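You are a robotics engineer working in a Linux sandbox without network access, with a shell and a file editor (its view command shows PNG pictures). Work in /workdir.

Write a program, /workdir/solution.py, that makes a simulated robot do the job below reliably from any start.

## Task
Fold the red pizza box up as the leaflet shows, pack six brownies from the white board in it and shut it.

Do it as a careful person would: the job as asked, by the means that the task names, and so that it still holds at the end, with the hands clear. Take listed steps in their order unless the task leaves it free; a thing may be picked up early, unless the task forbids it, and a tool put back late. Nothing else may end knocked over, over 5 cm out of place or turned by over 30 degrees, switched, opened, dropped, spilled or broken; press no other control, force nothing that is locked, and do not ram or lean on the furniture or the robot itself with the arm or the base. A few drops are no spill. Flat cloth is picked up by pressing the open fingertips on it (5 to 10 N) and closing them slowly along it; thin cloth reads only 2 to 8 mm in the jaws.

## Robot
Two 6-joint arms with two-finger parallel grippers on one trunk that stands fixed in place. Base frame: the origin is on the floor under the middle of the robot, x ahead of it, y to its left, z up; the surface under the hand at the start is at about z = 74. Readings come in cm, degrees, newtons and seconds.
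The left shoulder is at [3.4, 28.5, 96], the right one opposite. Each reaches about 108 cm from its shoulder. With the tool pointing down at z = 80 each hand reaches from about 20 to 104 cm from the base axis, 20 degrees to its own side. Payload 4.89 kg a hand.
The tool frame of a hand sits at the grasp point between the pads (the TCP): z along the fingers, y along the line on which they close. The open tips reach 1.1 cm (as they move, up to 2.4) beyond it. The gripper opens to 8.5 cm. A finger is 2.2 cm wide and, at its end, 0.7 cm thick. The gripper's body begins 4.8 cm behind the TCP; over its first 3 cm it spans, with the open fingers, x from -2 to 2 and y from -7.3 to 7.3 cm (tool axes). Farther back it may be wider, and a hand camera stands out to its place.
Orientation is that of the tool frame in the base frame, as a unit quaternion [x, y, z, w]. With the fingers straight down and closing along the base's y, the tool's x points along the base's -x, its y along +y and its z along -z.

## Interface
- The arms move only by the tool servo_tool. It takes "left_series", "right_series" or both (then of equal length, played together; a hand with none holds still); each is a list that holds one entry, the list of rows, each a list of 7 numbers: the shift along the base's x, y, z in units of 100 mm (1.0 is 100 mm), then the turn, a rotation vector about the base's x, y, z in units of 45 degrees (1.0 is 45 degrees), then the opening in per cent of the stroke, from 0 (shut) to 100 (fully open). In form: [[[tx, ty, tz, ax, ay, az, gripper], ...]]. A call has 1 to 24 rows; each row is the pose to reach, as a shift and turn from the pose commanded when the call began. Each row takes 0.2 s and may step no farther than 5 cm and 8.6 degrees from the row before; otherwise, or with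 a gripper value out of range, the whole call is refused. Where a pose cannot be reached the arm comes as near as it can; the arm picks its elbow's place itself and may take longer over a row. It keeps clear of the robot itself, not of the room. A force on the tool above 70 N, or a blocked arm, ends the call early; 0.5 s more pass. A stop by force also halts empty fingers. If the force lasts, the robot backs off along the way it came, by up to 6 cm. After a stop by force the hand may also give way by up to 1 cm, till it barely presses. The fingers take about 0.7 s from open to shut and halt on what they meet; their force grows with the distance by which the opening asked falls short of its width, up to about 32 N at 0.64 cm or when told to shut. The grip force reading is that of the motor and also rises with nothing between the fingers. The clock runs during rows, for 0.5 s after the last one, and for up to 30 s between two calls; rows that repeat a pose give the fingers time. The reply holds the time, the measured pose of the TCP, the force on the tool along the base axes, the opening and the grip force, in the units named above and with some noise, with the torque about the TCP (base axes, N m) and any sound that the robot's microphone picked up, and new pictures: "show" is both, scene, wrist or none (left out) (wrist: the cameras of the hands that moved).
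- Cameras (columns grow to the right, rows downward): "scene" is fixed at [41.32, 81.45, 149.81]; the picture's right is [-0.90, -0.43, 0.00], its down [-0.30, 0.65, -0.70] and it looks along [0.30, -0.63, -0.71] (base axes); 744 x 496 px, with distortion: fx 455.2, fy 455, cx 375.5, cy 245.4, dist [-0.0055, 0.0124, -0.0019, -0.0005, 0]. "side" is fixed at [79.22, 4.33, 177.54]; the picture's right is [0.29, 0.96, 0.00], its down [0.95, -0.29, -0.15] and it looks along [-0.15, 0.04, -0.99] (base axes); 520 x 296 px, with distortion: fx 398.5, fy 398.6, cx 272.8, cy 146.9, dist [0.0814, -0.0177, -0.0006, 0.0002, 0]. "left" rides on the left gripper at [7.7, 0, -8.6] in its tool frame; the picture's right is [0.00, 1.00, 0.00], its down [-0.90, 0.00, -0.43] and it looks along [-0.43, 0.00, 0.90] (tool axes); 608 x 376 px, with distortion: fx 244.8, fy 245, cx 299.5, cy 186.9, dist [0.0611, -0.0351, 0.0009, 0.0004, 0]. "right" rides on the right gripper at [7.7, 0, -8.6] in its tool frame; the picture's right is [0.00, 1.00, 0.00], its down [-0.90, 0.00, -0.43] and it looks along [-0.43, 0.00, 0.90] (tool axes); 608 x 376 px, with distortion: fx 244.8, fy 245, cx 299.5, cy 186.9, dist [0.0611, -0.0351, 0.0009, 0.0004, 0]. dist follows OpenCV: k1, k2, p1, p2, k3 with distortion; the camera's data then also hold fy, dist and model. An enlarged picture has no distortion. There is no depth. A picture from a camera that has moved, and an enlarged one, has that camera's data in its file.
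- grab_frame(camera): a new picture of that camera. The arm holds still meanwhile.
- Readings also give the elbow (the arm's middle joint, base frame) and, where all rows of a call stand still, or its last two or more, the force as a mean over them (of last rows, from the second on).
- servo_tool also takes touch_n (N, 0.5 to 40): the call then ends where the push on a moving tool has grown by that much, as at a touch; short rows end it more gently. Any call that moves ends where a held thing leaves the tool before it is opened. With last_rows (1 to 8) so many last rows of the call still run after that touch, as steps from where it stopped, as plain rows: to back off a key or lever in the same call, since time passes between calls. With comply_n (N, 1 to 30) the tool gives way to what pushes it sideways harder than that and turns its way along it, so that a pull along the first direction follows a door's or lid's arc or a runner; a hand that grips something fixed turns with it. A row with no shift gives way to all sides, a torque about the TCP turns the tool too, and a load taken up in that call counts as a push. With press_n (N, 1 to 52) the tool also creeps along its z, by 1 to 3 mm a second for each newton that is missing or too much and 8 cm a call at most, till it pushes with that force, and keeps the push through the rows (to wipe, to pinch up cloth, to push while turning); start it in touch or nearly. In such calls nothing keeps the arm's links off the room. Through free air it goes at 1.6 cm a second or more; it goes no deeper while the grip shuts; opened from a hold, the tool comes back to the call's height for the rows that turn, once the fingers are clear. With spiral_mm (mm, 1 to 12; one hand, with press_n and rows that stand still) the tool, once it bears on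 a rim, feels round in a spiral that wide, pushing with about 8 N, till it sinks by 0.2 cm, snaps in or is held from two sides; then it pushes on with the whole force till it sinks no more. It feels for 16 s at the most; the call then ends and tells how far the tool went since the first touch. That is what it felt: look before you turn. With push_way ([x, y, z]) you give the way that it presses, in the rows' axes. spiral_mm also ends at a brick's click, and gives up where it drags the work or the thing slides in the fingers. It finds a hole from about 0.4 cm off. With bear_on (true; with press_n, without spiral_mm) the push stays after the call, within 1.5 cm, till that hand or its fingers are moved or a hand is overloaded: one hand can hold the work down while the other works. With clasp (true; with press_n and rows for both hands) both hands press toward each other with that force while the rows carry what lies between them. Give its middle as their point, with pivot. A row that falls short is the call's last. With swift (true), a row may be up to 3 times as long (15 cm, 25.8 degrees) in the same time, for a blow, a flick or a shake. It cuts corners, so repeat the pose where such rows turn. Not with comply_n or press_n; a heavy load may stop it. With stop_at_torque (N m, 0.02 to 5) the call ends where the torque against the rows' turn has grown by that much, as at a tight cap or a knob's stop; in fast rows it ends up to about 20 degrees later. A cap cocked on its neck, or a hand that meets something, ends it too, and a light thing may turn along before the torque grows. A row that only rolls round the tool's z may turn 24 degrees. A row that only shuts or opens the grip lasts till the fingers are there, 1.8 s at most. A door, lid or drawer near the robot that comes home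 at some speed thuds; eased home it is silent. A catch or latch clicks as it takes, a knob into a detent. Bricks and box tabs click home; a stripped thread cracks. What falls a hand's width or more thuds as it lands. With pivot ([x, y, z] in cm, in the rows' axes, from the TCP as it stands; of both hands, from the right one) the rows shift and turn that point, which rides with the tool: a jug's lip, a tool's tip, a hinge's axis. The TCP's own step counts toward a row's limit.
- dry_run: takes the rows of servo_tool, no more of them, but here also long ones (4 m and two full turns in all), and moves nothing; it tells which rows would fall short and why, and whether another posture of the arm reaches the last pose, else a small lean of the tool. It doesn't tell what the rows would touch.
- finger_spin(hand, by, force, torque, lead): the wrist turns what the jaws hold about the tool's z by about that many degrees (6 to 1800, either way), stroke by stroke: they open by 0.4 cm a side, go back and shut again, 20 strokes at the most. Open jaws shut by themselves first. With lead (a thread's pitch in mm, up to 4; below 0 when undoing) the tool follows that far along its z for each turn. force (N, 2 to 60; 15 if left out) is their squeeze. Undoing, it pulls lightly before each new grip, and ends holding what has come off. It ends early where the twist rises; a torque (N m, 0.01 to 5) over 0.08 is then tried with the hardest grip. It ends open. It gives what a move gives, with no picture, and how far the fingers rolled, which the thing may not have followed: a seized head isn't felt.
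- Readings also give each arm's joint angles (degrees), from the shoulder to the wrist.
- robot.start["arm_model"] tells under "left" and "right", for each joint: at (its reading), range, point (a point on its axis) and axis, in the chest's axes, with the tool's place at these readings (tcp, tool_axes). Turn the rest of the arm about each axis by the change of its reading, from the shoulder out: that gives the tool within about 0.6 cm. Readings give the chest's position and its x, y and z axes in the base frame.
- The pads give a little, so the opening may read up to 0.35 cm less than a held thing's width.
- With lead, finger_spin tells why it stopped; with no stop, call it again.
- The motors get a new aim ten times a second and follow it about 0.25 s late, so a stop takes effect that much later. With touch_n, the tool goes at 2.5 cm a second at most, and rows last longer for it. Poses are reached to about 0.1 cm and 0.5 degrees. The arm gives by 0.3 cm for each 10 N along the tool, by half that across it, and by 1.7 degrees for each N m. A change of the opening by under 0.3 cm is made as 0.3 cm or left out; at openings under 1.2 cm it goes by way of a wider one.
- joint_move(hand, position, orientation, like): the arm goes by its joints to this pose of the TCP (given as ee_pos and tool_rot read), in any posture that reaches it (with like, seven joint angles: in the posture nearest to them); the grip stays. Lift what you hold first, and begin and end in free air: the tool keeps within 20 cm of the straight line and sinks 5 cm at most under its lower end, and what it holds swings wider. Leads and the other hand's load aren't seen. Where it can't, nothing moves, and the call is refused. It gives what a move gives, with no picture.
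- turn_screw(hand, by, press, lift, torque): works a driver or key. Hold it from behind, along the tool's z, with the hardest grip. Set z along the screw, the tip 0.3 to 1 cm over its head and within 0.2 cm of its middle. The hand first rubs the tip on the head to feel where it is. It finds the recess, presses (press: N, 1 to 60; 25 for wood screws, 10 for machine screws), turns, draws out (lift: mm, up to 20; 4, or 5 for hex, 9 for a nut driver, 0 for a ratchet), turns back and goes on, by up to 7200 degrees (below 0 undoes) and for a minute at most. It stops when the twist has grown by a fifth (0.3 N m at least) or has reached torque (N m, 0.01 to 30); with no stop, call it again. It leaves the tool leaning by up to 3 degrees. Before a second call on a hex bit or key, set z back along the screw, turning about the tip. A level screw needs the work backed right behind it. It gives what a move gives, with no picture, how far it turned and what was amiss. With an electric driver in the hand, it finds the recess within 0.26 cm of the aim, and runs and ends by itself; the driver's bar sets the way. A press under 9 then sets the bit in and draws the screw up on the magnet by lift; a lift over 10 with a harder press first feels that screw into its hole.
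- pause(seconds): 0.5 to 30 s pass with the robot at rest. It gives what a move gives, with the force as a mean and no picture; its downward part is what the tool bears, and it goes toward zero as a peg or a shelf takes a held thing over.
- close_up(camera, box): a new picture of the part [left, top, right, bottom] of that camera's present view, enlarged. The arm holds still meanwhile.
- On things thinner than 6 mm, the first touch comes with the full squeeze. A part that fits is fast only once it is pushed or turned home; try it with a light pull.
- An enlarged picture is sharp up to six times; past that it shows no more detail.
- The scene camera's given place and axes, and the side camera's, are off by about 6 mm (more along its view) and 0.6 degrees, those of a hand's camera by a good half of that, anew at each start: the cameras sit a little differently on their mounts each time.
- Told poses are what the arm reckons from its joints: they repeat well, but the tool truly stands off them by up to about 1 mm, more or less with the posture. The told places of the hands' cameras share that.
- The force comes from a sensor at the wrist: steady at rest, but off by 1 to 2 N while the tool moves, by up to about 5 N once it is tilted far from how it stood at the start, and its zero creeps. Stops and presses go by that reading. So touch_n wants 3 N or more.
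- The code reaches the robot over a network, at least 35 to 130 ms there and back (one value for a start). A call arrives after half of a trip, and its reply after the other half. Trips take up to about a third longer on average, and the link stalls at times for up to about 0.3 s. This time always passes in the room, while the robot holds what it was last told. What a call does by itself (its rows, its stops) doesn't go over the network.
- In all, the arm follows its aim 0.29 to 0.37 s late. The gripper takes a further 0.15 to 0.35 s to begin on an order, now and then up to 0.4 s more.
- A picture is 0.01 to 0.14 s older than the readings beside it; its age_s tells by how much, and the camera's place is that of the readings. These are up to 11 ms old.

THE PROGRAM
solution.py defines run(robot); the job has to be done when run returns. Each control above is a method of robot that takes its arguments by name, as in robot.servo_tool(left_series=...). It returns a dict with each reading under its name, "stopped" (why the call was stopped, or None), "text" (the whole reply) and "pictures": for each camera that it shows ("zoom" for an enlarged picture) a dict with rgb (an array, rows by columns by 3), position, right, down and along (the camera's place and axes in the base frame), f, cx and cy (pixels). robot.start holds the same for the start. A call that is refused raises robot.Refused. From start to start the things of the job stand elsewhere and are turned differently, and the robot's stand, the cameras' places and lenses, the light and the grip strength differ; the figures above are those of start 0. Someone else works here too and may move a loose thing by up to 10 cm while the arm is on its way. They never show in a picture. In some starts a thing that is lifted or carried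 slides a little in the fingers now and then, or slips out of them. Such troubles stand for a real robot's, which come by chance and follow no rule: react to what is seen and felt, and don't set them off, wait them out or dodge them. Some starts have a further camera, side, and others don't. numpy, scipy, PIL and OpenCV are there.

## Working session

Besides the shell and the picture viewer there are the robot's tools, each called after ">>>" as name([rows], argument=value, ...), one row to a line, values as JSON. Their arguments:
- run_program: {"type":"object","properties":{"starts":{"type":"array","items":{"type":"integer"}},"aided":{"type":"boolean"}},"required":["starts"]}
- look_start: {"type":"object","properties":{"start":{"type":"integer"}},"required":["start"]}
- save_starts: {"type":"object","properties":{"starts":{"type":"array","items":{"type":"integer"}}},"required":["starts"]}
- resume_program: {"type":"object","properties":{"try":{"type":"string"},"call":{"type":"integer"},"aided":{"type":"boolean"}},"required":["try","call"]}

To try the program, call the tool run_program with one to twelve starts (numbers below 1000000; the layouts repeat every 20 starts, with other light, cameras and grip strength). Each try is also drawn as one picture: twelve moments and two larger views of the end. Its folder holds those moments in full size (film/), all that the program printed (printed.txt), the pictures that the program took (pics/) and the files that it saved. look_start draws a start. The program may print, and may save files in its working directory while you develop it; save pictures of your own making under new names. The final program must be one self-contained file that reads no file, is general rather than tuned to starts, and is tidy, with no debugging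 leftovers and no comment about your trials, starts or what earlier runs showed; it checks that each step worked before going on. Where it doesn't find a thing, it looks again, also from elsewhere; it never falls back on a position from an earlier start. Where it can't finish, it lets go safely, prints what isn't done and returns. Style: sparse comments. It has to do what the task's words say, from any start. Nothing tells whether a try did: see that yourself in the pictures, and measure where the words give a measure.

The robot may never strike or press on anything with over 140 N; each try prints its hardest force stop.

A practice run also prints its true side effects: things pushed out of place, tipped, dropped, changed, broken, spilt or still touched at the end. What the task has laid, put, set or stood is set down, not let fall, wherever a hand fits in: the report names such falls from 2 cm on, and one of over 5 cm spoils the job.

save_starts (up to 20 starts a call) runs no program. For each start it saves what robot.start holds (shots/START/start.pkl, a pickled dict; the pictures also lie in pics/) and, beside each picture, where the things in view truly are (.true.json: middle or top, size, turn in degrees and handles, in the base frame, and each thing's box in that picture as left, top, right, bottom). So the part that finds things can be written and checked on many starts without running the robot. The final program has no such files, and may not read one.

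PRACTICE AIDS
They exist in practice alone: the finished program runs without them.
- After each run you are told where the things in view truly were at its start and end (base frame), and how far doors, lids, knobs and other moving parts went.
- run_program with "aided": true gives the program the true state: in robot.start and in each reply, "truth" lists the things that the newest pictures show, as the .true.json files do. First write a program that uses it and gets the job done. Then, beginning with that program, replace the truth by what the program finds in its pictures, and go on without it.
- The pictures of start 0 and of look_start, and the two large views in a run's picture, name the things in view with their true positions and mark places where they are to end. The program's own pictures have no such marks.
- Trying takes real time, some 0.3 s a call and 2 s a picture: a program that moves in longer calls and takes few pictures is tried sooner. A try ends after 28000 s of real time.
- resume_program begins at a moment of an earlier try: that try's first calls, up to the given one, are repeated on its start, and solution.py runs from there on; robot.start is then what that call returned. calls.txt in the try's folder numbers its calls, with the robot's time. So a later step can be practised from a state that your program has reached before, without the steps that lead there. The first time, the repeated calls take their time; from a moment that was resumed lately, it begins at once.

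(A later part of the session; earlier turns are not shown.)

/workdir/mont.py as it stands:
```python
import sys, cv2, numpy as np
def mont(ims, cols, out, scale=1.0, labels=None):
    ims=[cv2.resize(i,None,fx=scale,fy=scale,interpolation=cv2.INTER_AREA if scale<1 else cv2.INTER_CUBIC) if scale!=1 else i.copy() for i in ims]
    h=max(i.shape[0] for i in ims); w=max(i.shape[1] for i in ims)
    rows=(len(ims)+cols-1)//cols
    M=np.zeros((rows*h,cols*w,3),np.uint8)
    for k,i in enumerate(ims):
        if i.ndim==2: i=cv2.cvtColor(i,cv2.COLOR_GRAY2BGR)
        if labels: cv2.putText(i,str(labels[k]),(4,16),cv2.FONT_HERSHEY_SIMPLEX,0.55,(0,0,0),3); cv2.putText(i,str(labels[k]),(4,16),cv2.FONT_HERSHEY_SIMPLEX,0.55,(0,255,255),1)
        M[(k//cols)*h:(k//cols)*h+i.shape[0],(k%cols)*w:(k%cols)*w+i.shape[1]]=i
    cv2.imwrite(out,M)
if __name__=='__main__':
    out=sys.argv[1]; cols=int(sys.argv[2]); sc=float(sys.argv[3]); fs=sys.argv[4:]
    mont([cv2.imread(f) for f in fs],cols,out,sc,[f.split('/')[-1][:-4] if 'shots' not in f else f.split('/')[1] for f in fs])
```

View /workdir/v/sc_a.png

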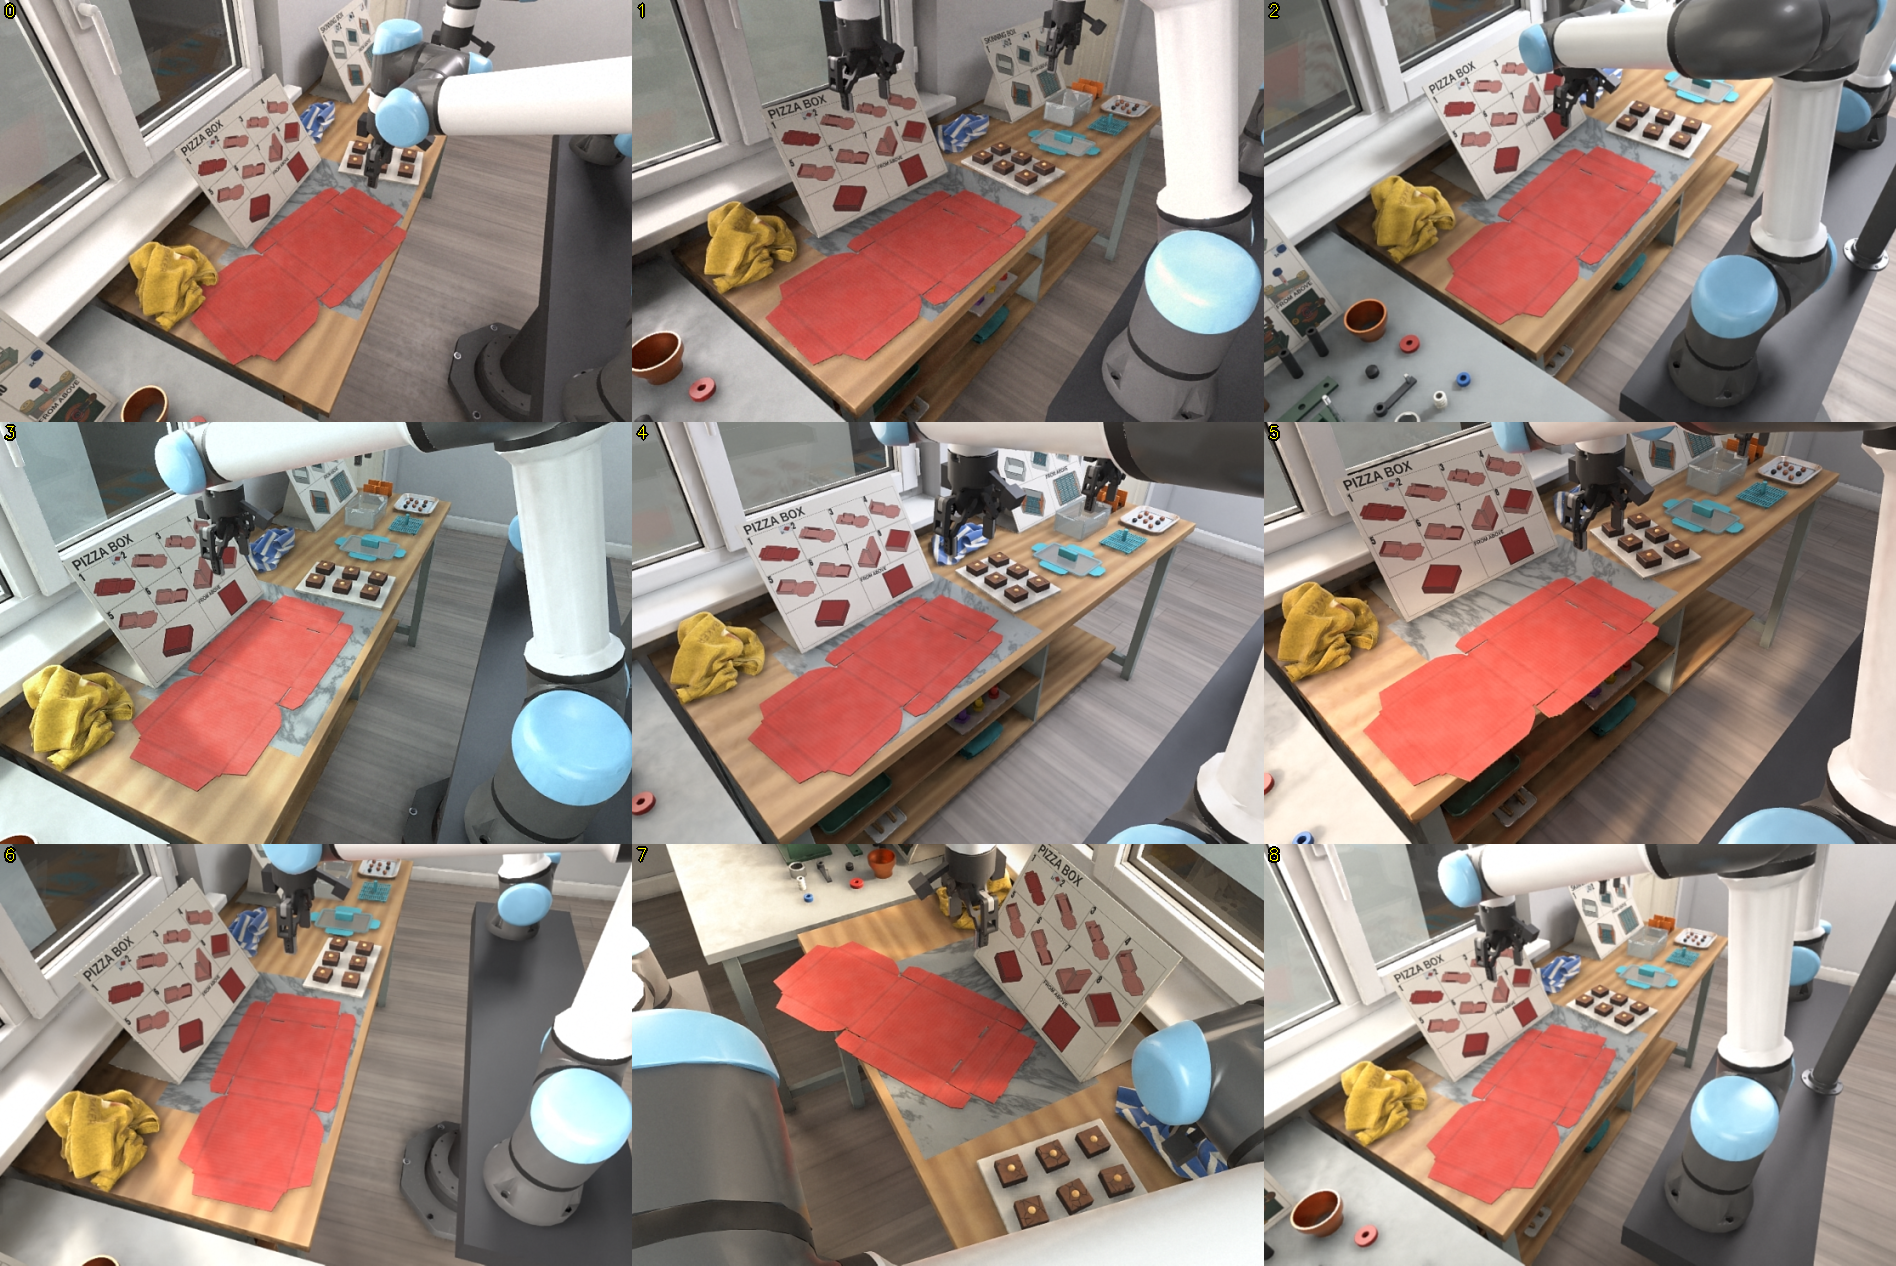

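View /workdir/v/sc_b.png

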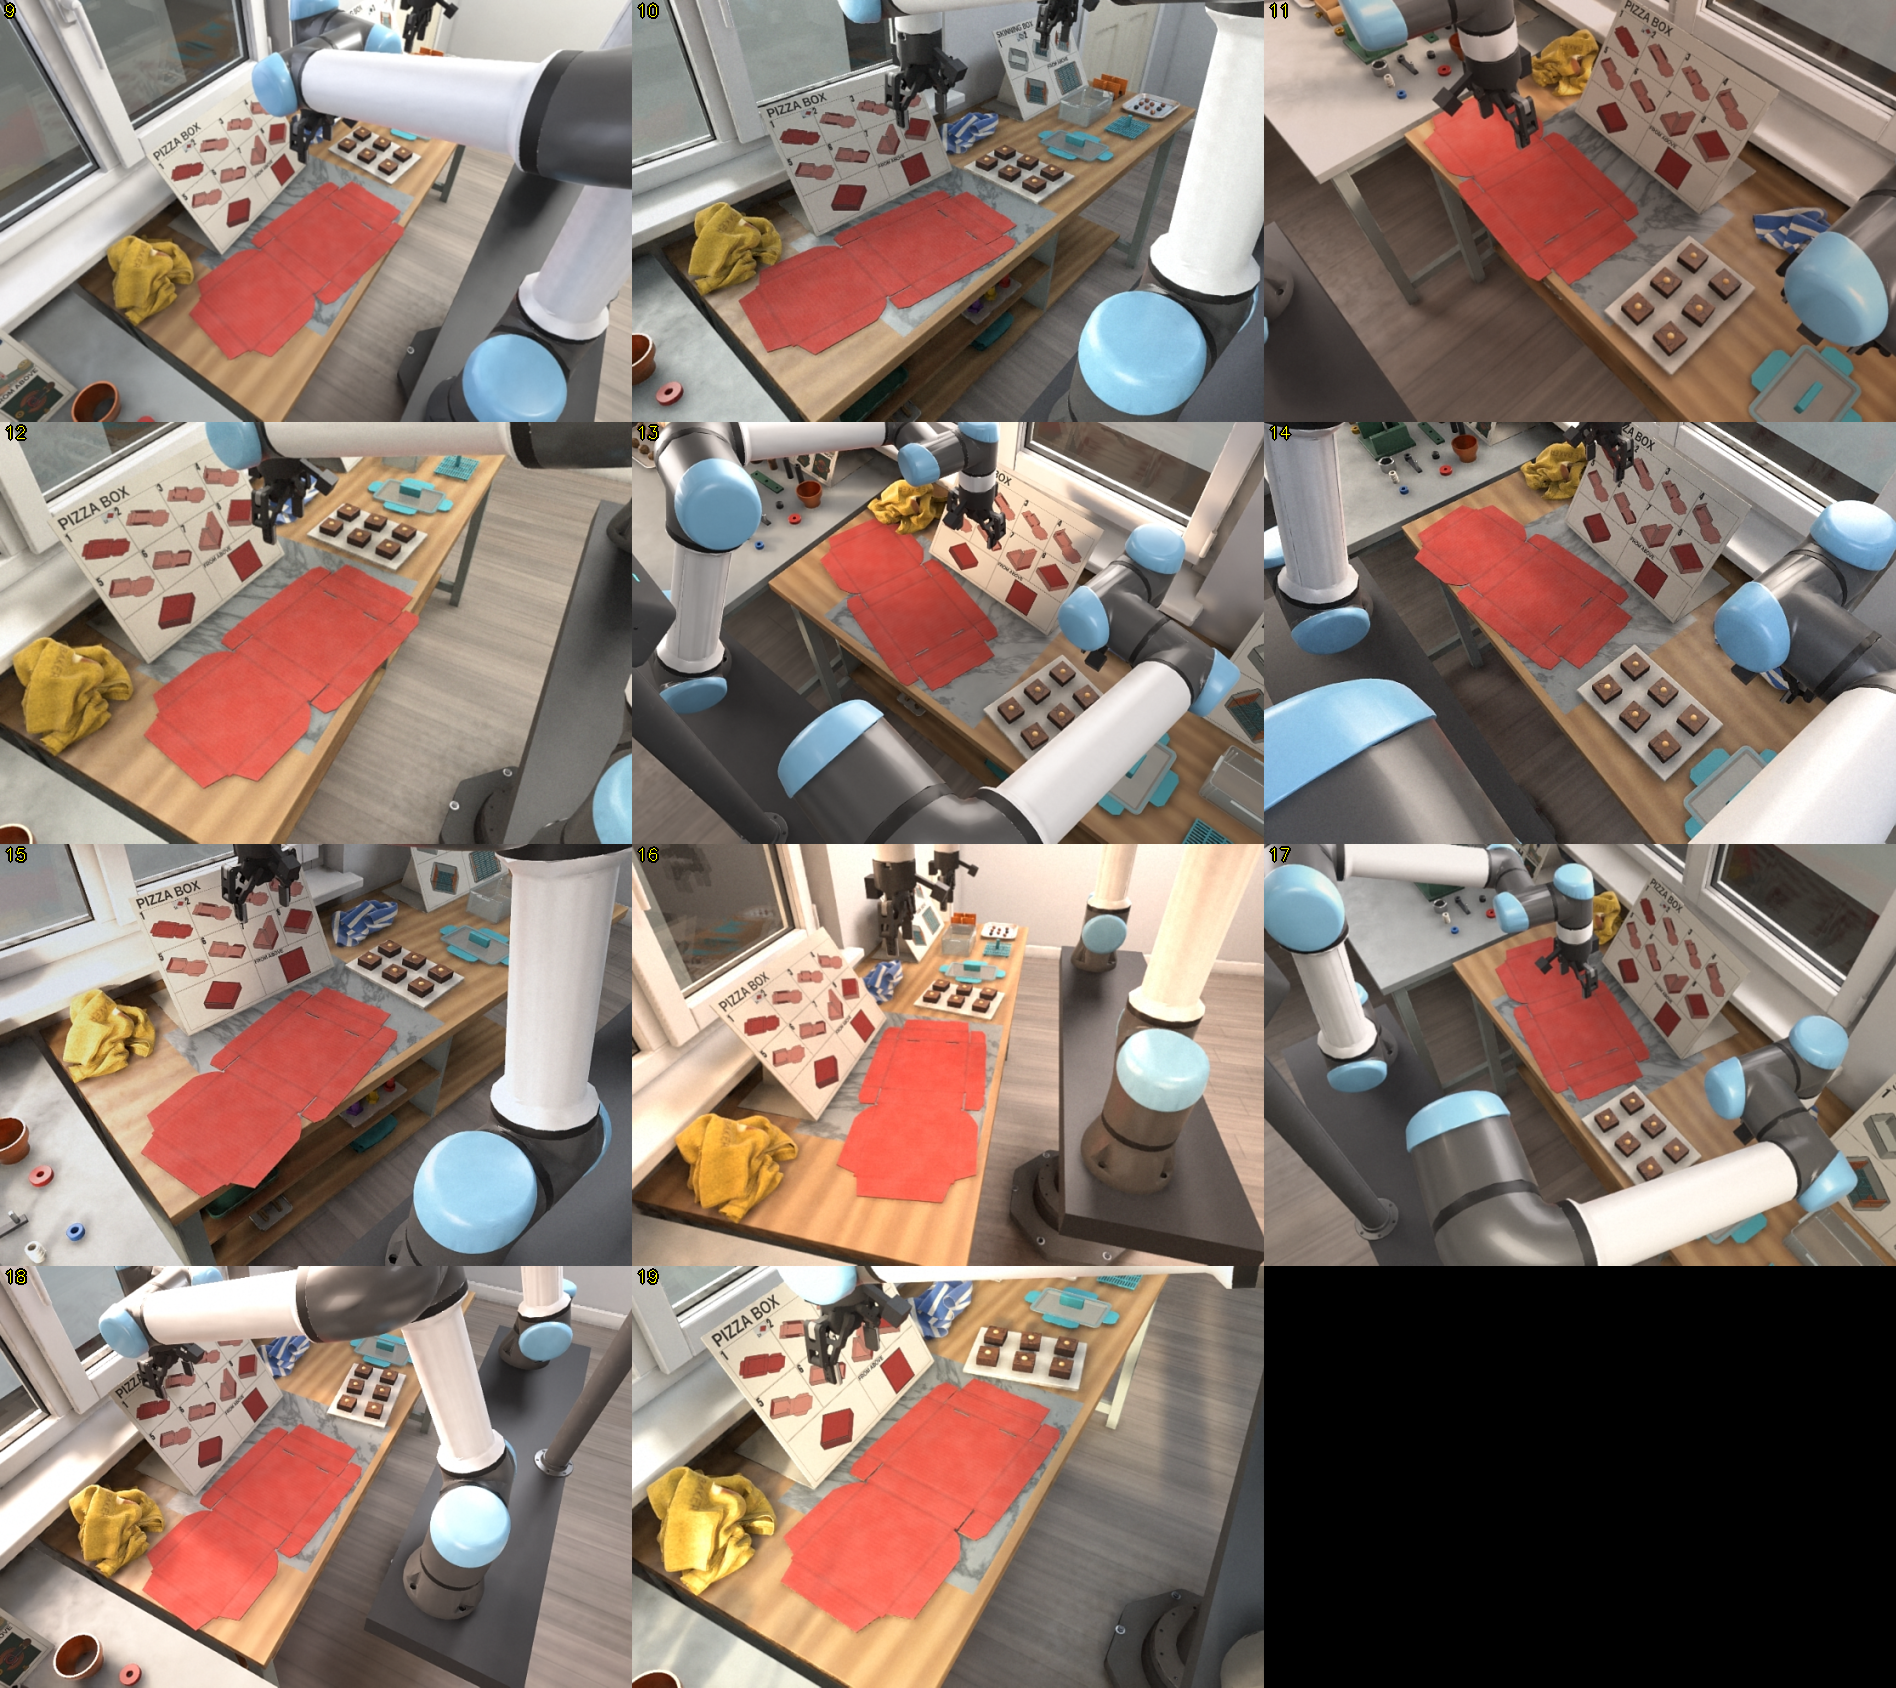

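```bash
cd /workdir; python3 - <<'EOF'
import json,glob,pickle
allT={}
for s in range(20):
    T={}
    br=set()
    for f in glob.glob(f'shots/{s}/pics/*.true.json'):
        for t in json.load(open(f))['things']:
            if t['name']=='brownie': br.add(tuple(t['centre']+t['size']))
            else: T[t['name']]=t
    st=pickle.load(open(f'shots/{s}/start.pkl','rb'))
    b=T.get('red pizza box'); w=T.get('white board')
    print(s,b and (b['centre'],b['size'],b['yaw']),'board',w and (w['centre'],w['yaw']),len(br), len(st['pictures']), st['left_ee_pos'], st['right_ee_pos'], st['chest position'])
    print('    ',[k.replace('red pizza box ','') for k in T])
    for k,t in T.items(): allT.setdefault(k,(s,t))
for k,(s,t) in allT.items(): print(s,t)
EOF
cat > solution.py <<'EOF'
import numpy as np, cv2
def run(robot):
    r = robot.close_up(camera='scene', box=[150,70,450,290])
    r = robot.close_up(camera='scene', box=[170,110,290,200])
    print(r['text'])
    r = robot.close_up(camera='scene', box=[260,90,380,180])
    r = robot.close_up(camera='scene', box=[190,160,310,250])
    r = robot.close_up(camera='scene', box=[270,130,390,220])
EOF
```

```text
0 ([67.1, 21.3, 74.1], [19.3, 20.3, 0.3], -17.0) board ([65.5, -15.3, 74.5], -80.0) 6 4 [57.24, 18.41, 98.82] [52.66, -19.38, 102.84] [-0.0, -0.0, 96.01]
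     ['red pizza box', 'inside', 'left side', 'left front ear', 'front wall', 'wall top', 'inner wall', 'left back ear', 'white board', 'back wall']
1 ([56.5, 30.4, 74.1], [19.3, 20.3, 0.3], -3.0) board ([60.9, -8.3, 74.5], -98.0) 6 4 [69.13, 36.19, 105.57] [53.87, -15.41, 103.56] [0.0, 0.02, 96.0]
     ['red pizza box', 'inside', 'leaflet', 'skinning box front clip', 'white board', 'right back ear', 'right side', 'skinning box lid', 'back wall', 'skinning box right clip']
2 ([52.2, 15.8, 74.1], [19.3, 20.3, 0.3], 0.0) board None 6 4 [54.24, 14.17, 97.96] [53.26, -34.87, 103.65] [0.01, -0.01, 96.01]
     ['red pizza box', 'inside', 'right side', 'front wall', 'wall top', 'left side', 'back wall', 'right front ear', 'inner wall', 'right back ear']
3 ([60.9, 14.8, 74.1], [19.3, 20.3, 0.3], -2.0) board None 6 4 [66.61, 19.23, 98.4] [62.73, -46.8, 101.03] [0.01, 0.01, 96.0]
     ['red pizza box', 'inside', 'leaflet', 'right side', 'back wall', 'right back ear', 'skinning box left clip', 'skinning box back clip', 'skinning box lid', 'skinning box front clip']
4 ([68.6, 15.7, 74.1], [19.3, 20.3, 0.3], 7.0) board ([72.0, -20.6, 74.5], -99.0) 6 4 [54.24, 14.09, 105.82] [53.38, -28.26, 100.45] [0.01, -0.01, 95.99]
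     ['red pizza box', 'inside', 'skinning box right clip', 'skinning box front clip', 'left side', 'skinning box lid', 'white board', 'left back ear', 'left front ear', 'skinning box back clip']
5 ([61.2, 13.6, 74.1], [19.3, 20.3, 0.3], 0.0) board None 6 4 [55.49, 8.07, 97.67] [53.46, -40.33, 98.96] [-0.01, -0.02, 95.99]
     ['red pizza box', 'inside', 'left side', 'front wall', 'left front ear', 'skinning box right clip', 'wall top', 'inner wall', 'skinning box front clip', 'skinning box lid']
6 ([57.2, 18.0, 74.1], [19.3, 20.3, 0.3], 2.0) board None 6 4 [53.47, 16.92, 105.43] [68.96, -37.27, 97.3] [0.0, -0.01, 96.01]
     ['red pizza box', 'inside', 'skinning box left clip', 'skinning box front clip', 'skinning box lid', 'skinning box back clip', 'tea towel', 'skinning box right clip', 'left side', 'front wall']
7 ([56.3, 22.0, 74.1], [19.3, 20.3, 0.3], 31.0) board None 6 4 [60.57, 15.82, 104.64] [65.92, -34.57, 103.37] [-0.01, -0.02, 96.01]
     ['red pizza box', 'inside', 'skinning box left clip', 'skinning box lid', 'skinning box front clip', 'front wall', 'wall top', 'skinning box back clip', 'inner wall', 'leaflet']
8 ([53.1, 24.5, 74.1], [19.3, 20.3, 0.3], 7.0) board None 6 4 [61.95, 25.71, 102.41] [63.43, -27.92, 106.55] [-0.0, -0.01, 95.98]
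     ['red pizza box', 'inside', 'leaflet', 'right side', 'right back ear', 'right front ear', 'back wall', 'front wall', 'skinning box left clip', 'wall top']
9 ([50.7, 15.6, 74.1], [19.3, 20.3, 0.3], -11.0) board None 6 4 [53.38, 17.0, 103.61] [53.98, -35.92, 105.28] [-0.0, -0.01, 96.02]
     ['red pizza box', 'inside', 'skinning box front clip', 'right side', 'back wall', 'skinning box lid', 'skinning box left clip', 'right back ear', 'left side', 'front wall']
10 ([58.5, 24.1, 74.1], [19.3, 20.3, 0.3], -9.0) board ([60.0, -13.4, 74.5], -91.0) 6 4 [56.14, 24.74, 105.3] [61.06, -26.01, 106.54] [-0.01, 0.01, 96.0]
     ['red pizza box', 'inside', 'skinning box front clip', 'left side', 'back wall', 'front wall', 'skinning box lid', 'right side', 'white board', 'skinning box left clip']
11 ([62.8, 26.2, 74.1], [19.3, 20.3, 0.3], -5.0) board None 6 4 [52.15, 20.61, 107.71] [61.08, -31.1, 106.38] [0.0, 0.01, 95.99]
     ['red pizza box', 'inside', 'skinning box front clip', 'skinning box right clip', 'skinning box lid', 'left front ear', 'left side', 'skinning box back clip', 'front wall', 'wall top']
12 ([58.8, 14.0, 74.1], [19.3, 20.3, 0.3], -11.0) board ([64.4, -20.0, 74.5], -96.0) 6 4 [65.44, 15.33, 98.21] [54.19, -28.98, 98.13] [0.0, -0.01, 95.99]
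     ['red pizza box', 'inside', 'right side', 'skinning box front clip', 'right back ear', 'back wall', 'white board', 'skinning box right clip', 'skinning box lid', 'leaflet']
13 ([52.8, 15.4, 74.2], [19.3, 20.3, 0.3], -17.0) board None 6 4 [64.25, 7.46, 100.41] [49.19, -34.21, 107.85] [-0.01, 0.01, 95.98]
     ['red pizza box', 'inside', 'leaflet', 'right side', 'right front ear', 'front wall', 'right back ear', 'wall top', 'inner wall', 'back wall']
14 ([46.1, 23.0, 74.1], [19.3, 20.3, 0.3], 10.0) board ([46.1, -14.3, 74.5], -177.0) 6 4 [66.88, 26.13, 98.9] [52.41, -27.76, 101.09] [0.01, 0.0, 96.0]
     ['red pizza box', 'inside', 'leaflet', 'right side', 'skinning box front clip', 'skinning box left clip', 'skinning box lid', 'right front ear', 'right back ear', 'white board']
15 ([56.1, 23.9, 74.1], [19.3, 20.3, 0.3], 14.0) board None 6 4 [64.48, 26.11, 103.87] [68.46, -34.53, 105.33] [-0.01, -0.0, 96.0]
     ['red pizza box', 'inside', 'leaflet', 'right side', 'skinning box left clip', 'right back ear', 'right front ear', 'skinning box lid', 'skinning box front clip', 'back wall']
16 ([48.5, 17.2, 74.1], [19.3, 20.3, 0.3], 7.0) board ([47.1, -16.3, 74.5], -98.0) 6 4 [52.01, 21.04, 106.91] [55.0, -32.57, 99.13] [-0.0, -0.01, 96.01]
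     ['red pizza box', 'inside', 'skinning box left clip', 'skinning box front clip', 'skinning box lid', 'skinning box back clip', 'white board', 'skinning box right clip', 'tea towel', 'leaflet']
17 ([56.9, 21.5, 74.1], [19.3, 20.3, 0.3], -10.0) board None 6 4 [53.24, 17.51, 99.86] [56.4, -38.02, 107.13] [0.01, 0.0, 96.0]
     ['red pizza box', 'inside', 'front wall', 'left side', 'wall top', 'left front ear', 'inner wall', 'right side', 'right front ear', 'back wall']
18 ([48.3, 31.7, 74.1], [19.3, 20.3, 0.3], -7.0) board None 6 4 [73.5, 32.65, 97.3] [68.35, -18.86, 102.08] [-0.0, -0.02, 95.99]
     ['red pizza box', 'inside', 'leaflet', 'right side', 'tea towel', 'right back ear', 'right front ear', 'skinning box left clip', 'second window handle', 'yellow t-shirt']
19 ([63.1, 19.7, 74.1], [19.3, 20.3, 0.3], -5.0) board None 6 4 [72.52, 33.64, 100.78] [58.67, -30.66, 103.84] [0.0, -0.01, 96.02]
     ['red pizza box', 'inside', 'right back ear', 'back wall', 'right lid wing', 'leaflet', 'skinning box front clip', 'lid', 'skinning box lid', 'right side']
0 {'name': 'red pizza box', 'centre': [67.1, 21.3, 74.1], 'size': [19.3, 20.3, 0.3], 'yaw': -17.0, 'tilt': 0, 'foot_top_z': [74.0, 74.3], 'box': [239, 113, 412, 262]}
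0 {'name': 'red pizza box inside', 'top': [67.2, 21.5, 74.3], 'size': [16.6, 16.6], 'yaw': -17.0}
0 {'name': 'red pizza box left side', 'centre': [55.6, 24.9, 74.1], 'moves': 'turns', 'axis': [0.29, 0.96, 0.0], 'pivot': [57.9, 24.2, 74.1], 'now': 0.0, 'shut_open': [90.0, 0.0], 'box': [271, 75, 427, 158]}
0 {'name': 'red pizza box left front ear', 'centre': [51.9, 12.7, 74.2], 'handles': [[52.2, 10.2, 74.2]], 'moves': 'turns', 'axis': [-0.96, 0.29, 0.0], 'pivot': [52.7, 15.5, 74.1], 'now': 0.0, 'shut_open': [90.0, 0.0], 'box': [226, 66, 281, 113]}
0 {'name': 'red pizza box front wall', 'centre': [63.5, 9.3, 74.2], 'moves': 'turns', 'axis': [-0.96, 0.29, 0.0], 'pivot': [64.2, 11.6, 74.1], 'now': 0.0, 'shut_open': [90.0, 0.0], 'box': [209, 101, 270, 232]}
0 {'name': 'red pizza box wall top', 'centre': [62.7, 6.7, 74.2], 'moves': 'turns', 'axis': [-0.96, 0.29, 0.0], 'pivot': [62.8, 7.0, 74.2], 'now': -0.0, 'shut_open': [90.0, 0.0], 'box': [205, 103, 232, 223]}
0 {'name': 'red pizza box inner wall', 'centre': [61.9, 4.1, 74.2], 'handles': [[61.4, 2.6, 74.2]], 'moves': 'turns', 'axis': [-0.96, 0.29, 0.0], 'pivot': [62.6, 6.4, 74.2], 'now': -0.0, 'shut_open': [90.0, 0.0], 'box': [175, 93, 226, 223]}
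0 {'name': 'red pizza box left back ear', 'centre': [59.3, 36.8, 74.1], 'handles': [[60.8, 38.5, 74.1]], 'moves': 'turns', 'axis': [0.96, -0.29, 0.0], 'pivot': [58.4, 34.3, 74.1], 'now': 0.0, 'shut_open': [90.0, 0.0], 'box': [410, 126, 461, 167]}
0 {'name': 'white board', 'centre': [65.5, -15.3, 74.5], 'size': [17.0, 25.0, 1.0], 'yaw': -80.0, 'tilt': 0, 'foot_top_z': [74.0, 75.0], 'box': [-29, 86, 158, 261]}
0 {'name': 'red pizza box back wall', 'centre': [70.8, 33.4, 74.2], 'moves': 'turns', 'axis': [0.96, -0.29, 0.0], 'pivot': [70.1, 31.1, 74.1], 'now': 0.3, 'shut_open': [90.0, 0.0], 'box': [357, 158, 444, 269]}
1 {'name': 'leaflet', 'centre': [85.3, 25.2, 87.3], 'size': [42.0, 19.3, 26.5], 'yaw': -95.0, 'tilt': 0, 'foot_top_z': [74.0, 100.5], 'box': [-23, 152, 391, 390]}
1 {'name': 'skinning box front clip', 'centre': [57.0, -25.1, 74.6], 'handles': [[57.0, -24.1, 74.6]], 'moves': 'turns', 'axis': [-1.0, 0.0, 0.0], 'pivot': [57.0, -26.2, 74.6], 'now': 0.0, 'shut_open': [0.0, 90.0]}
1 {'name': 'red pizza box right back ear', 'centre': [69.2, 42.2, 74.1], 'handles': [[68.9, 44.3, 74.1]], 'moves': 'turns', 'axis': [1.0, -0.06, 0.0], 'pivot': [69.2, 39.5, 74.1], 'now': 0.0, 'shut_open': [90.0, 0.0], 'box': [321, 108, 358, 137]}
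1 {'name': 'red pizza box right side', 'centre': [68.6, 29.7, 74.1], 'moves': 'turns', 'axis': [-0.06, -1.0, 0.0], 'pivot': [66.2, 29.9, 74.1], 'now': 0.0, 'shut_open': [90.0, 0.0], 'box': [195, 98, 323, 137]}
1 {'name': 'skinning box lid', 'centre': [57.0, -32.5, 75.7], 'size': [17.9, 11.9, 3.4], 'yaw': -180.0, 'tilt': 0, 'foot_top_z': [74.0, 77.4]}
1 {'name': 'skinning box right clip', 'centre': [46.7, -32.5, 74.6], 'handles': [[45.6, -32.5, 74.6]], 'moves': 'turns', 'axis': [0.0, -1.0, 0.0], 'pivot': [47.8, -32.5, 74.6], 'now': 0.0, 'shut_open': [0.0, 90.0]}
2 {'name': 'red pizza box right front ear', 'centre': [64.3, 3.1, 74.1], 'handles': [[63.9, 0.8, 74.1]], 'moves': 'turns', 'axis': [-1.0, 0.0, 0.0], 'pivot': [64.4, 6.0, 74.1], 'now': -0.0, 'shut_open': [90.0, 0.0], 'box': [204, 191, 248, 217]}
3 {'name': 'skinning box left clip', 'centre': [67.3, -42.5, 74.6], 'handles': [[68.4, -42.5, 74.6]], 'moves': 'turns', 'axis': [0.0, 1.0, 0.0], 'pivot': [66.3, -42.5, 74.6], 'now': 0.0, 'shut_open': [0.0, 90.0]}
3 {'name': 'skinning box back clip', 'centre': [57.0, -49.8, 74.6], 'handles': [[57.0, -50.8, 74.6]], 'moves': 'turns', 'axis': [1.0, 0.0, 0.0], 'pivot': [57.0, -48.7, 74.6], 'now': 0.0, 'shut_open': [0.0, 90.0]}
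6 {'name': 'tea towel', 'centre': [85.5, -27.1, 76.0], 'corners': [[78.6, -16.7, 74.4], [86.9, -41.7, 74.1], [92.0, -37.5, 74.7], [93.6, -21.6, 75.4]], 'top_z': 81.2, 'own_corners': [[86.9, -41.7, 74.1], [91.7, -28.0, 74.1], [80.2, -15.9, 74.1], [80.5, -26.1, 76.4]], 'lies_open': 0.21, 'box': [17, 250, 151, 306]}
18 {'name': 'second window handle', 'centre': [92.9, 40.6, 122.7], 'handles': [[92.1, 40.6, 118.8]], 'moves': 'turns', 'axis': [-1.0, 0.0, 0.0], 'pivot': [96.3, 40.6, 126.8], 'now': 0.0, 'shut_open': [0.0, 90.0]}
18 {'name': 'yellow t-shirt', 'centre': [75.4, 59.7, 77.1], 'corners': [[66.1, 54.7, 74.1], [85.2, 52.0, 75.9], [84.1, 62.0, 78.4], [68.3, 70.1, 74.1]], 'top_z': 84.1, 'own_corners': [[78.6, 60.8, 74.9], [76.0, 61.5, 74.1], [69.6, 68.3, 74.1], [78.1, 49.7, 74.2]], 'lies_open': 0.21, 'neck': [71.0, 58.0, 74.2], 'box': [444, 65, 617, 238]}
19 {'name': 'red pizza box right lid wing', 'centre': [76.3, 43.6, 74.1], 'handles': [[77.7, 44.6, 74.1]], 'moves': 'turns', 'axis': [-0.08, -1.0, 0.0], 'pivot': [74.4, 43.5, 74.1], 'now': 0.0, 'shut_open': [90.0, 0.0], 'box': [303, 133, 425, 168]}
19 {'name': 'red pizza box lid', 'centre': [65.2, 44.2, 74.1], 'moves': 'turns', 'axis': [1.0, -0.08, 0.0], 'pivot': [64.4, 34.6, 74.1], 'now': 0.0, 'shut_open': [90.0, 0.0], 'box': [299, -25, 481, 144]}
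```

>>> look_start(start=4)

```text
time: 0.0
left_ee_pos: [54.24, 14.09, 105.82]
left_tool_rot: [0.0, 1.0, 0.0, 0.0]
left_force: [0.0, 0.0, 0.0]
left_torque: [0.0, 0.0, 0.0]
left_opening: 8.53
left_finger_force: 0.0
left_joint angles: [16.1, 7.7, 0.0, 94.2, 101.9, 90.0, 16.1]
left_elbow: [11.32, 39.7, 138.11]
right_ee_pos: [53.38, -28.26, 100.45]
right_tool_rot: [0.0, 1.0, 0.0, 0.0]
right_force: [0.0, 0.0, 0.0]
right_torque: [0.0, 0.0, 0.0]
right_opening: 8.53
right_finger_force: 0.1
right_joint angles: [0.4, 1.1, 0.0, 109.6, 110.7, 90.0, 0.4]
right_elbow: [6.82, -41.3, 138.5]
chest position: [0.01, -0.01, 95.99]
chest axes: [[1.0, 0.0, 0.0], [0.0, 1.0, 0.0], [0.0, 0.0, 1.0]]
pictures: runs/002_start4/pics/000_scene.png, runs/002_start4/pics/000_right.png, runs/002_start4/pics/000_left.png, runs/002_start4/pics/000_side.png
```

```bash
cd /workdir; cat > solution.py <<'EOF'
import numpy as np, cv2
from scipy.spatial.transform import Rotation as R
def move(robot, hand, r, pos, rot, grip=100):
    p0=np.array(r[hand+'_ee_pos']); R0=R.from_quat(r[hand+'_tool_rot'])
    d=np.array(pos)-p0; rv=(rot*R0.inv()).as_rotvec(degrees=True)
    n=int(max(np.linalg.norm(d)/4,np.linalg.norm(rv)/8,1))+1
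    rows=[list(d*k/n/10)+list(rv*k/n/45)+[grip] for k in range(1,n+1)]
    r=robot.servo_tool(**{hand+'_series':[rows]})
    print(r['text'])
    return r
def run(robot):
    r=robot.start
    D=R.from_quat([0,1,0,0])
    r=move(robot,'left',r,[66,14,100],R.from_euler('y',-35,degrees=True)*D)
    r=robot.grab_frame(camera='left')
    print(r.keys())
    for box in ([100,20,500,300],[150,40,300,140],[300,40,450,140],[150,110,300,210],[300,110,450,210],[150,180,450,300]):
        r = robot.close_up(camera='left', box=box)
    print({k:(v if k!='rgb' else v.shape) for k,v in r['pictures']['zoom'].items()})
    r=move(robot,'left',r if 'left_ee_pos' in r else robot.pause(seconds=0.5),[66,14,100],R.from_euler('y',0,degrees=True)*D)
    r=robot.grab_frame(camera='left')
    r=robot.close_up(camera='side', box=[200,60,500,260])
EOF
```

```text
(no output)
```

>>> run_program(starts=[4], aided=true)

```text
start 4: the program ran to its end; ended at 5 s after 12 calls; force stops 0; side effects: none; picture: runs/003_start4/film.png
truly, at the start (base frame, cm): red pizza box middle [68.6, 15.7, 74.1], turned 7.0 degrees; brownie middle [71.5, -24.5, 76.2], turned 86.0 degrees; red pizza box inside top [68.5, 15.9, 74.3], turned 7.0 degrees; brownie middle [64.7, -15.4, 76.2], turned 79.0 degrees; brownie middle [63.5, -23.3, 76.2], turned 76.0 degrees; brownie middle [80.5, -17.8, 76.2], turned 84.0 degrees; brownie middle [72.6, -16.6, 76.2], turned 83.0 degrees; brownie middle [79.4, -25.7, 76.2], turned 77.0 degrees; skinning box right clip middle [56.7, -42.5, 74.6], turned to 0.0 degrees (shut 0.0, open 90.0); skinning box front clip middle [67.0, -35.1, 74.6], turned to 0.0 degrees (shut 0.0, open 90.0); red pizza box left side middle [56.6, 14.2, 74.1],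 turned to 0.0 degrees (shut 90.0, open 0.0); skinning box lid middle [67.0, -42.5, 75.7], turned -180.0 degrees; white board middle [72.0, -20.6, 74.5], turned -99.0 degrees; red pizza box left back ear middle [55.0, 26.6, 74.1], turned to 0.0 degrees (shut 90.0, open 0.0); red pizza box left front ear middle [58.2, 1.6, 74.1], turned to -0.0 degrees (shut 90.0, open 0.0); skinning box back clip middle [67.0, -49.9, 74.6], turned to 0.0 degrees (shut 0.0, open 90.0)
truly, at the end (base frame, cm): red pizza box middle [68.6, 15.7, 74.1], turned 7.0 degrees; brownie middle [71.5, -24.5, 76.2], turned 86.0 degrees; red pizza box inside top [68.5, 15.9, 74.3], turned 7.0 degrees; brownie middle [64.7, -15.4, 76.2], turned 79.0 degrees; brownie middle [63.5, -23.3, 76.2], turned 76.0 degrees; brownie middle [80.5, -17.8, 76.2], turned 84.0 degrees; brownie middle [72.6, -16.6, 76.2], turned 83.0 degrees; brownie middle [79.4, -25.7, 76.2], turned 77.0 degrees; red pizza box left side middle [56.6, 14.2, 74.1], turned to 0.0 degrees (shut 90.0, open 0.0); red pizza box front wall middle [70.2, 3.3, 74.1], turned to -0.0 degrees (shut 90.0, open 0.0); red pizza box back wall middle [66.9, 28.2, 74.1], turned to -0.0 degrees (shut 90.0, open 0.0); red pizza box wall top middle [70.5, 0.5, 74.1], turned to -0.0 degrees (shut 90.0, open 0.0); skinning box right clip middle [56.7, -42.5, 74.6], turned to 0.0 degrees (shut 0.0, open 90.0); red pizza box left front ear middle [58.2, 1.6, 74.1], turned to -0.0 degrees (shut 90.0, open 0.0); red pizza box right side middle [80.5, 17.3, 74.1], turned to 0.0 degrees (shut 90.0, open 0.0); skinning box front clip middle [67.0, -35.1, 74.6], turned to 0.0 degrees (shut 0.0, open 90.0)
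truly, parts that move: skinning box right clip turns from 0 (shut) to 90 (open) degrees: 0 at the start, 0 to 0 on the way, 0 at the end; skinning box front clip turns from 0 (shut) to 90 (open) degrees: 0 at the start, 0 to 0 on the way, 0 at the end; red pizza box left side turns from 90 (shut) to 0 (open) degrees: 0 at the start, 0 to 0 on the way, 0 at the end; red pizza box left back ear turns from 90 (shut) to 0 (open) degrees: 0 at the start, 0 to 0 on the way, 0 at the end; red pizza box left front ear turns from 90 (shut) to 0 (open) degrees: -0 at the start, -0 to -0 on the way, -0 at the end; skinning box back clip turns from 0 (shut) to 90 (open) degrees: 0 at the start, 0 to 0 on the way, 0 at the end; red pizza box front wall turns from 90 (shut) to 0 (open) degrees: -0 at the start, -0 to -0 on the way, -0 at the end; red pizza box back wall turns from 90 (shut) to 0 (open) degrees: -0 at the start, -0 to -0 on the way, -0 at the end
time: 1.9
left_ee_pos: [65.93, 14.03, 100.05]
left_tool_rot: [0.001, 0.954, 0.0, 0.301]
left_force: [-0.7, -0.3, 0.5]
left_torque: [0.04, -0.06, -0.02]
left_opening: 8.53
left_finger_force: 0.0
left_joint angles: [16.9, 16.1, 0.0, 109.0, 158.9, 99.5, 13.9]
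left_elbow: [17.1, 37.9, 136.78]
right_ee_pos: [53.38, -28.27, 100.45]
right_tool_rot: [0.0, 1.0, 0.0, 0.0]
right_force: [0.0, -0.3, -0.2]
right_torque: [0.03, 0.01, 0.0]
right_opening: 8.53
right_finger_force: 0.1
right_joint angles: [0.4, 1.1, 0.0, 109.6, 110.7, 90.0, 0.4]
right_elbow: [6.82, -41.3, 138.5]
left joints allow a turn about the tool's z of: [190.0, -160.0]
chest position: [-0.0, -0.01, 95.99]
chest axes: [[1.0, 0.0, 0.0001], [0.0, 1.0, 0.0], [-0.0001, 0.0, 1.0]]
dict_keys(['stopped', 'text', 'taken', 'truth', 'pictures'])
{'position': array([ 54.68,  14.04, 102.68]), 'right': array([ 9.e-04,  1.e+00, -6.e-04]), 'down': array([0.4885, 0.    , 0.8726]), 'along': array([ 0.8726, -0.0011, -0.4885]), 'f': 504.8, 'cx': 303.1, 'cy': 80.8, 'age_s': 0.051, 'rgb': (378, 608, 3)}
time: 5.2
left_ee_pos: [66.0, 13.95, 99.98]
left_tool_rot: [0.0, 1.0, -0.001, 0.0]
left_force: [-0.2, 0.3, -0.3]
left_torque: [-0.05, 0.0, 0.0]
left_opening: 8.53
left_finger_force: 0.1
left_joint angles: [13.3, 23.7, 0.0, 82.1, 106.0, 89.9, 13.3]
left_elbow: [22.51, 37.41, 134.9]
right_ee_pos: [53.38, -28.27, 100.44]
right_tool_rot: [0.0, 1.0, 0.0, 0.0]
right_force: [0.3, -0.2, -0.3]
right_torque: [0.03, 0.05, 0.01]
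right_opening: 8.53
right_finger_force: 0.0
right_joint angles: [0.4, 1.1, 0.0, 109.6, 110.7, 90.0, 0.4]
right_elbow: [6.82, -41.3, 138.5]
left joints allow a turn about the tool's z of: [180.0, -160.0]
chest position: [0.02, -0.02, 95.99]
chest axes: [[1.0, 0.0, 0.0], [0.0, 1.0, 0.0001], [0.0, -0.0001, 1.0]]
```

```bash
cd /workdir; ls -R runs/003_start4; cat runs/003_start4/calls.txt; python3 mont.py v/a.png 3 1 runs/003_start4/pics/*.png
```

```text
runs/003_start4:
calls.txt
film
film.png
pics
printed.txt
solution.py

runs/003_start4/film:
00_0s.png
01_0s.png
02_0s.png
03_5s.png
04_5s.png
05_5s.png
06_5s.png
07_5s.png
08_5s.png
09_5s.png
10_5s.png
11_5s.png

runs/003_start4/pics:
000_left.json
000_left.png
000_right.json
000_right.png
000_scene.json
000_scene.png
000_side.json
000_side.png
002_left.json
002_left.png
003_zoom.json
003_zoom.png
004_zoom.json
004_zoom.png
005_zoom.json
005_zoom.png
006_zoom.json
006_zoom.png
007_zoom.json
007_zoom.png
008_zoom.json
008_zoom.png
012_left.json
012_left.png
013_zoom.json
013_zoom.png
1 1.9 s servo_tool
2 2.0 s grab_frame
3 2.0 s close_up
4 2.1 s close_up
5 2.2 s close_up
6 2.2 s close_up
7 2.3 s close_up
8 2.4 s close_up
9 3.4 s pause
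10 5.2 s servo_tool
11 5.2 s grab_frame
12 5.3 s close_up
```

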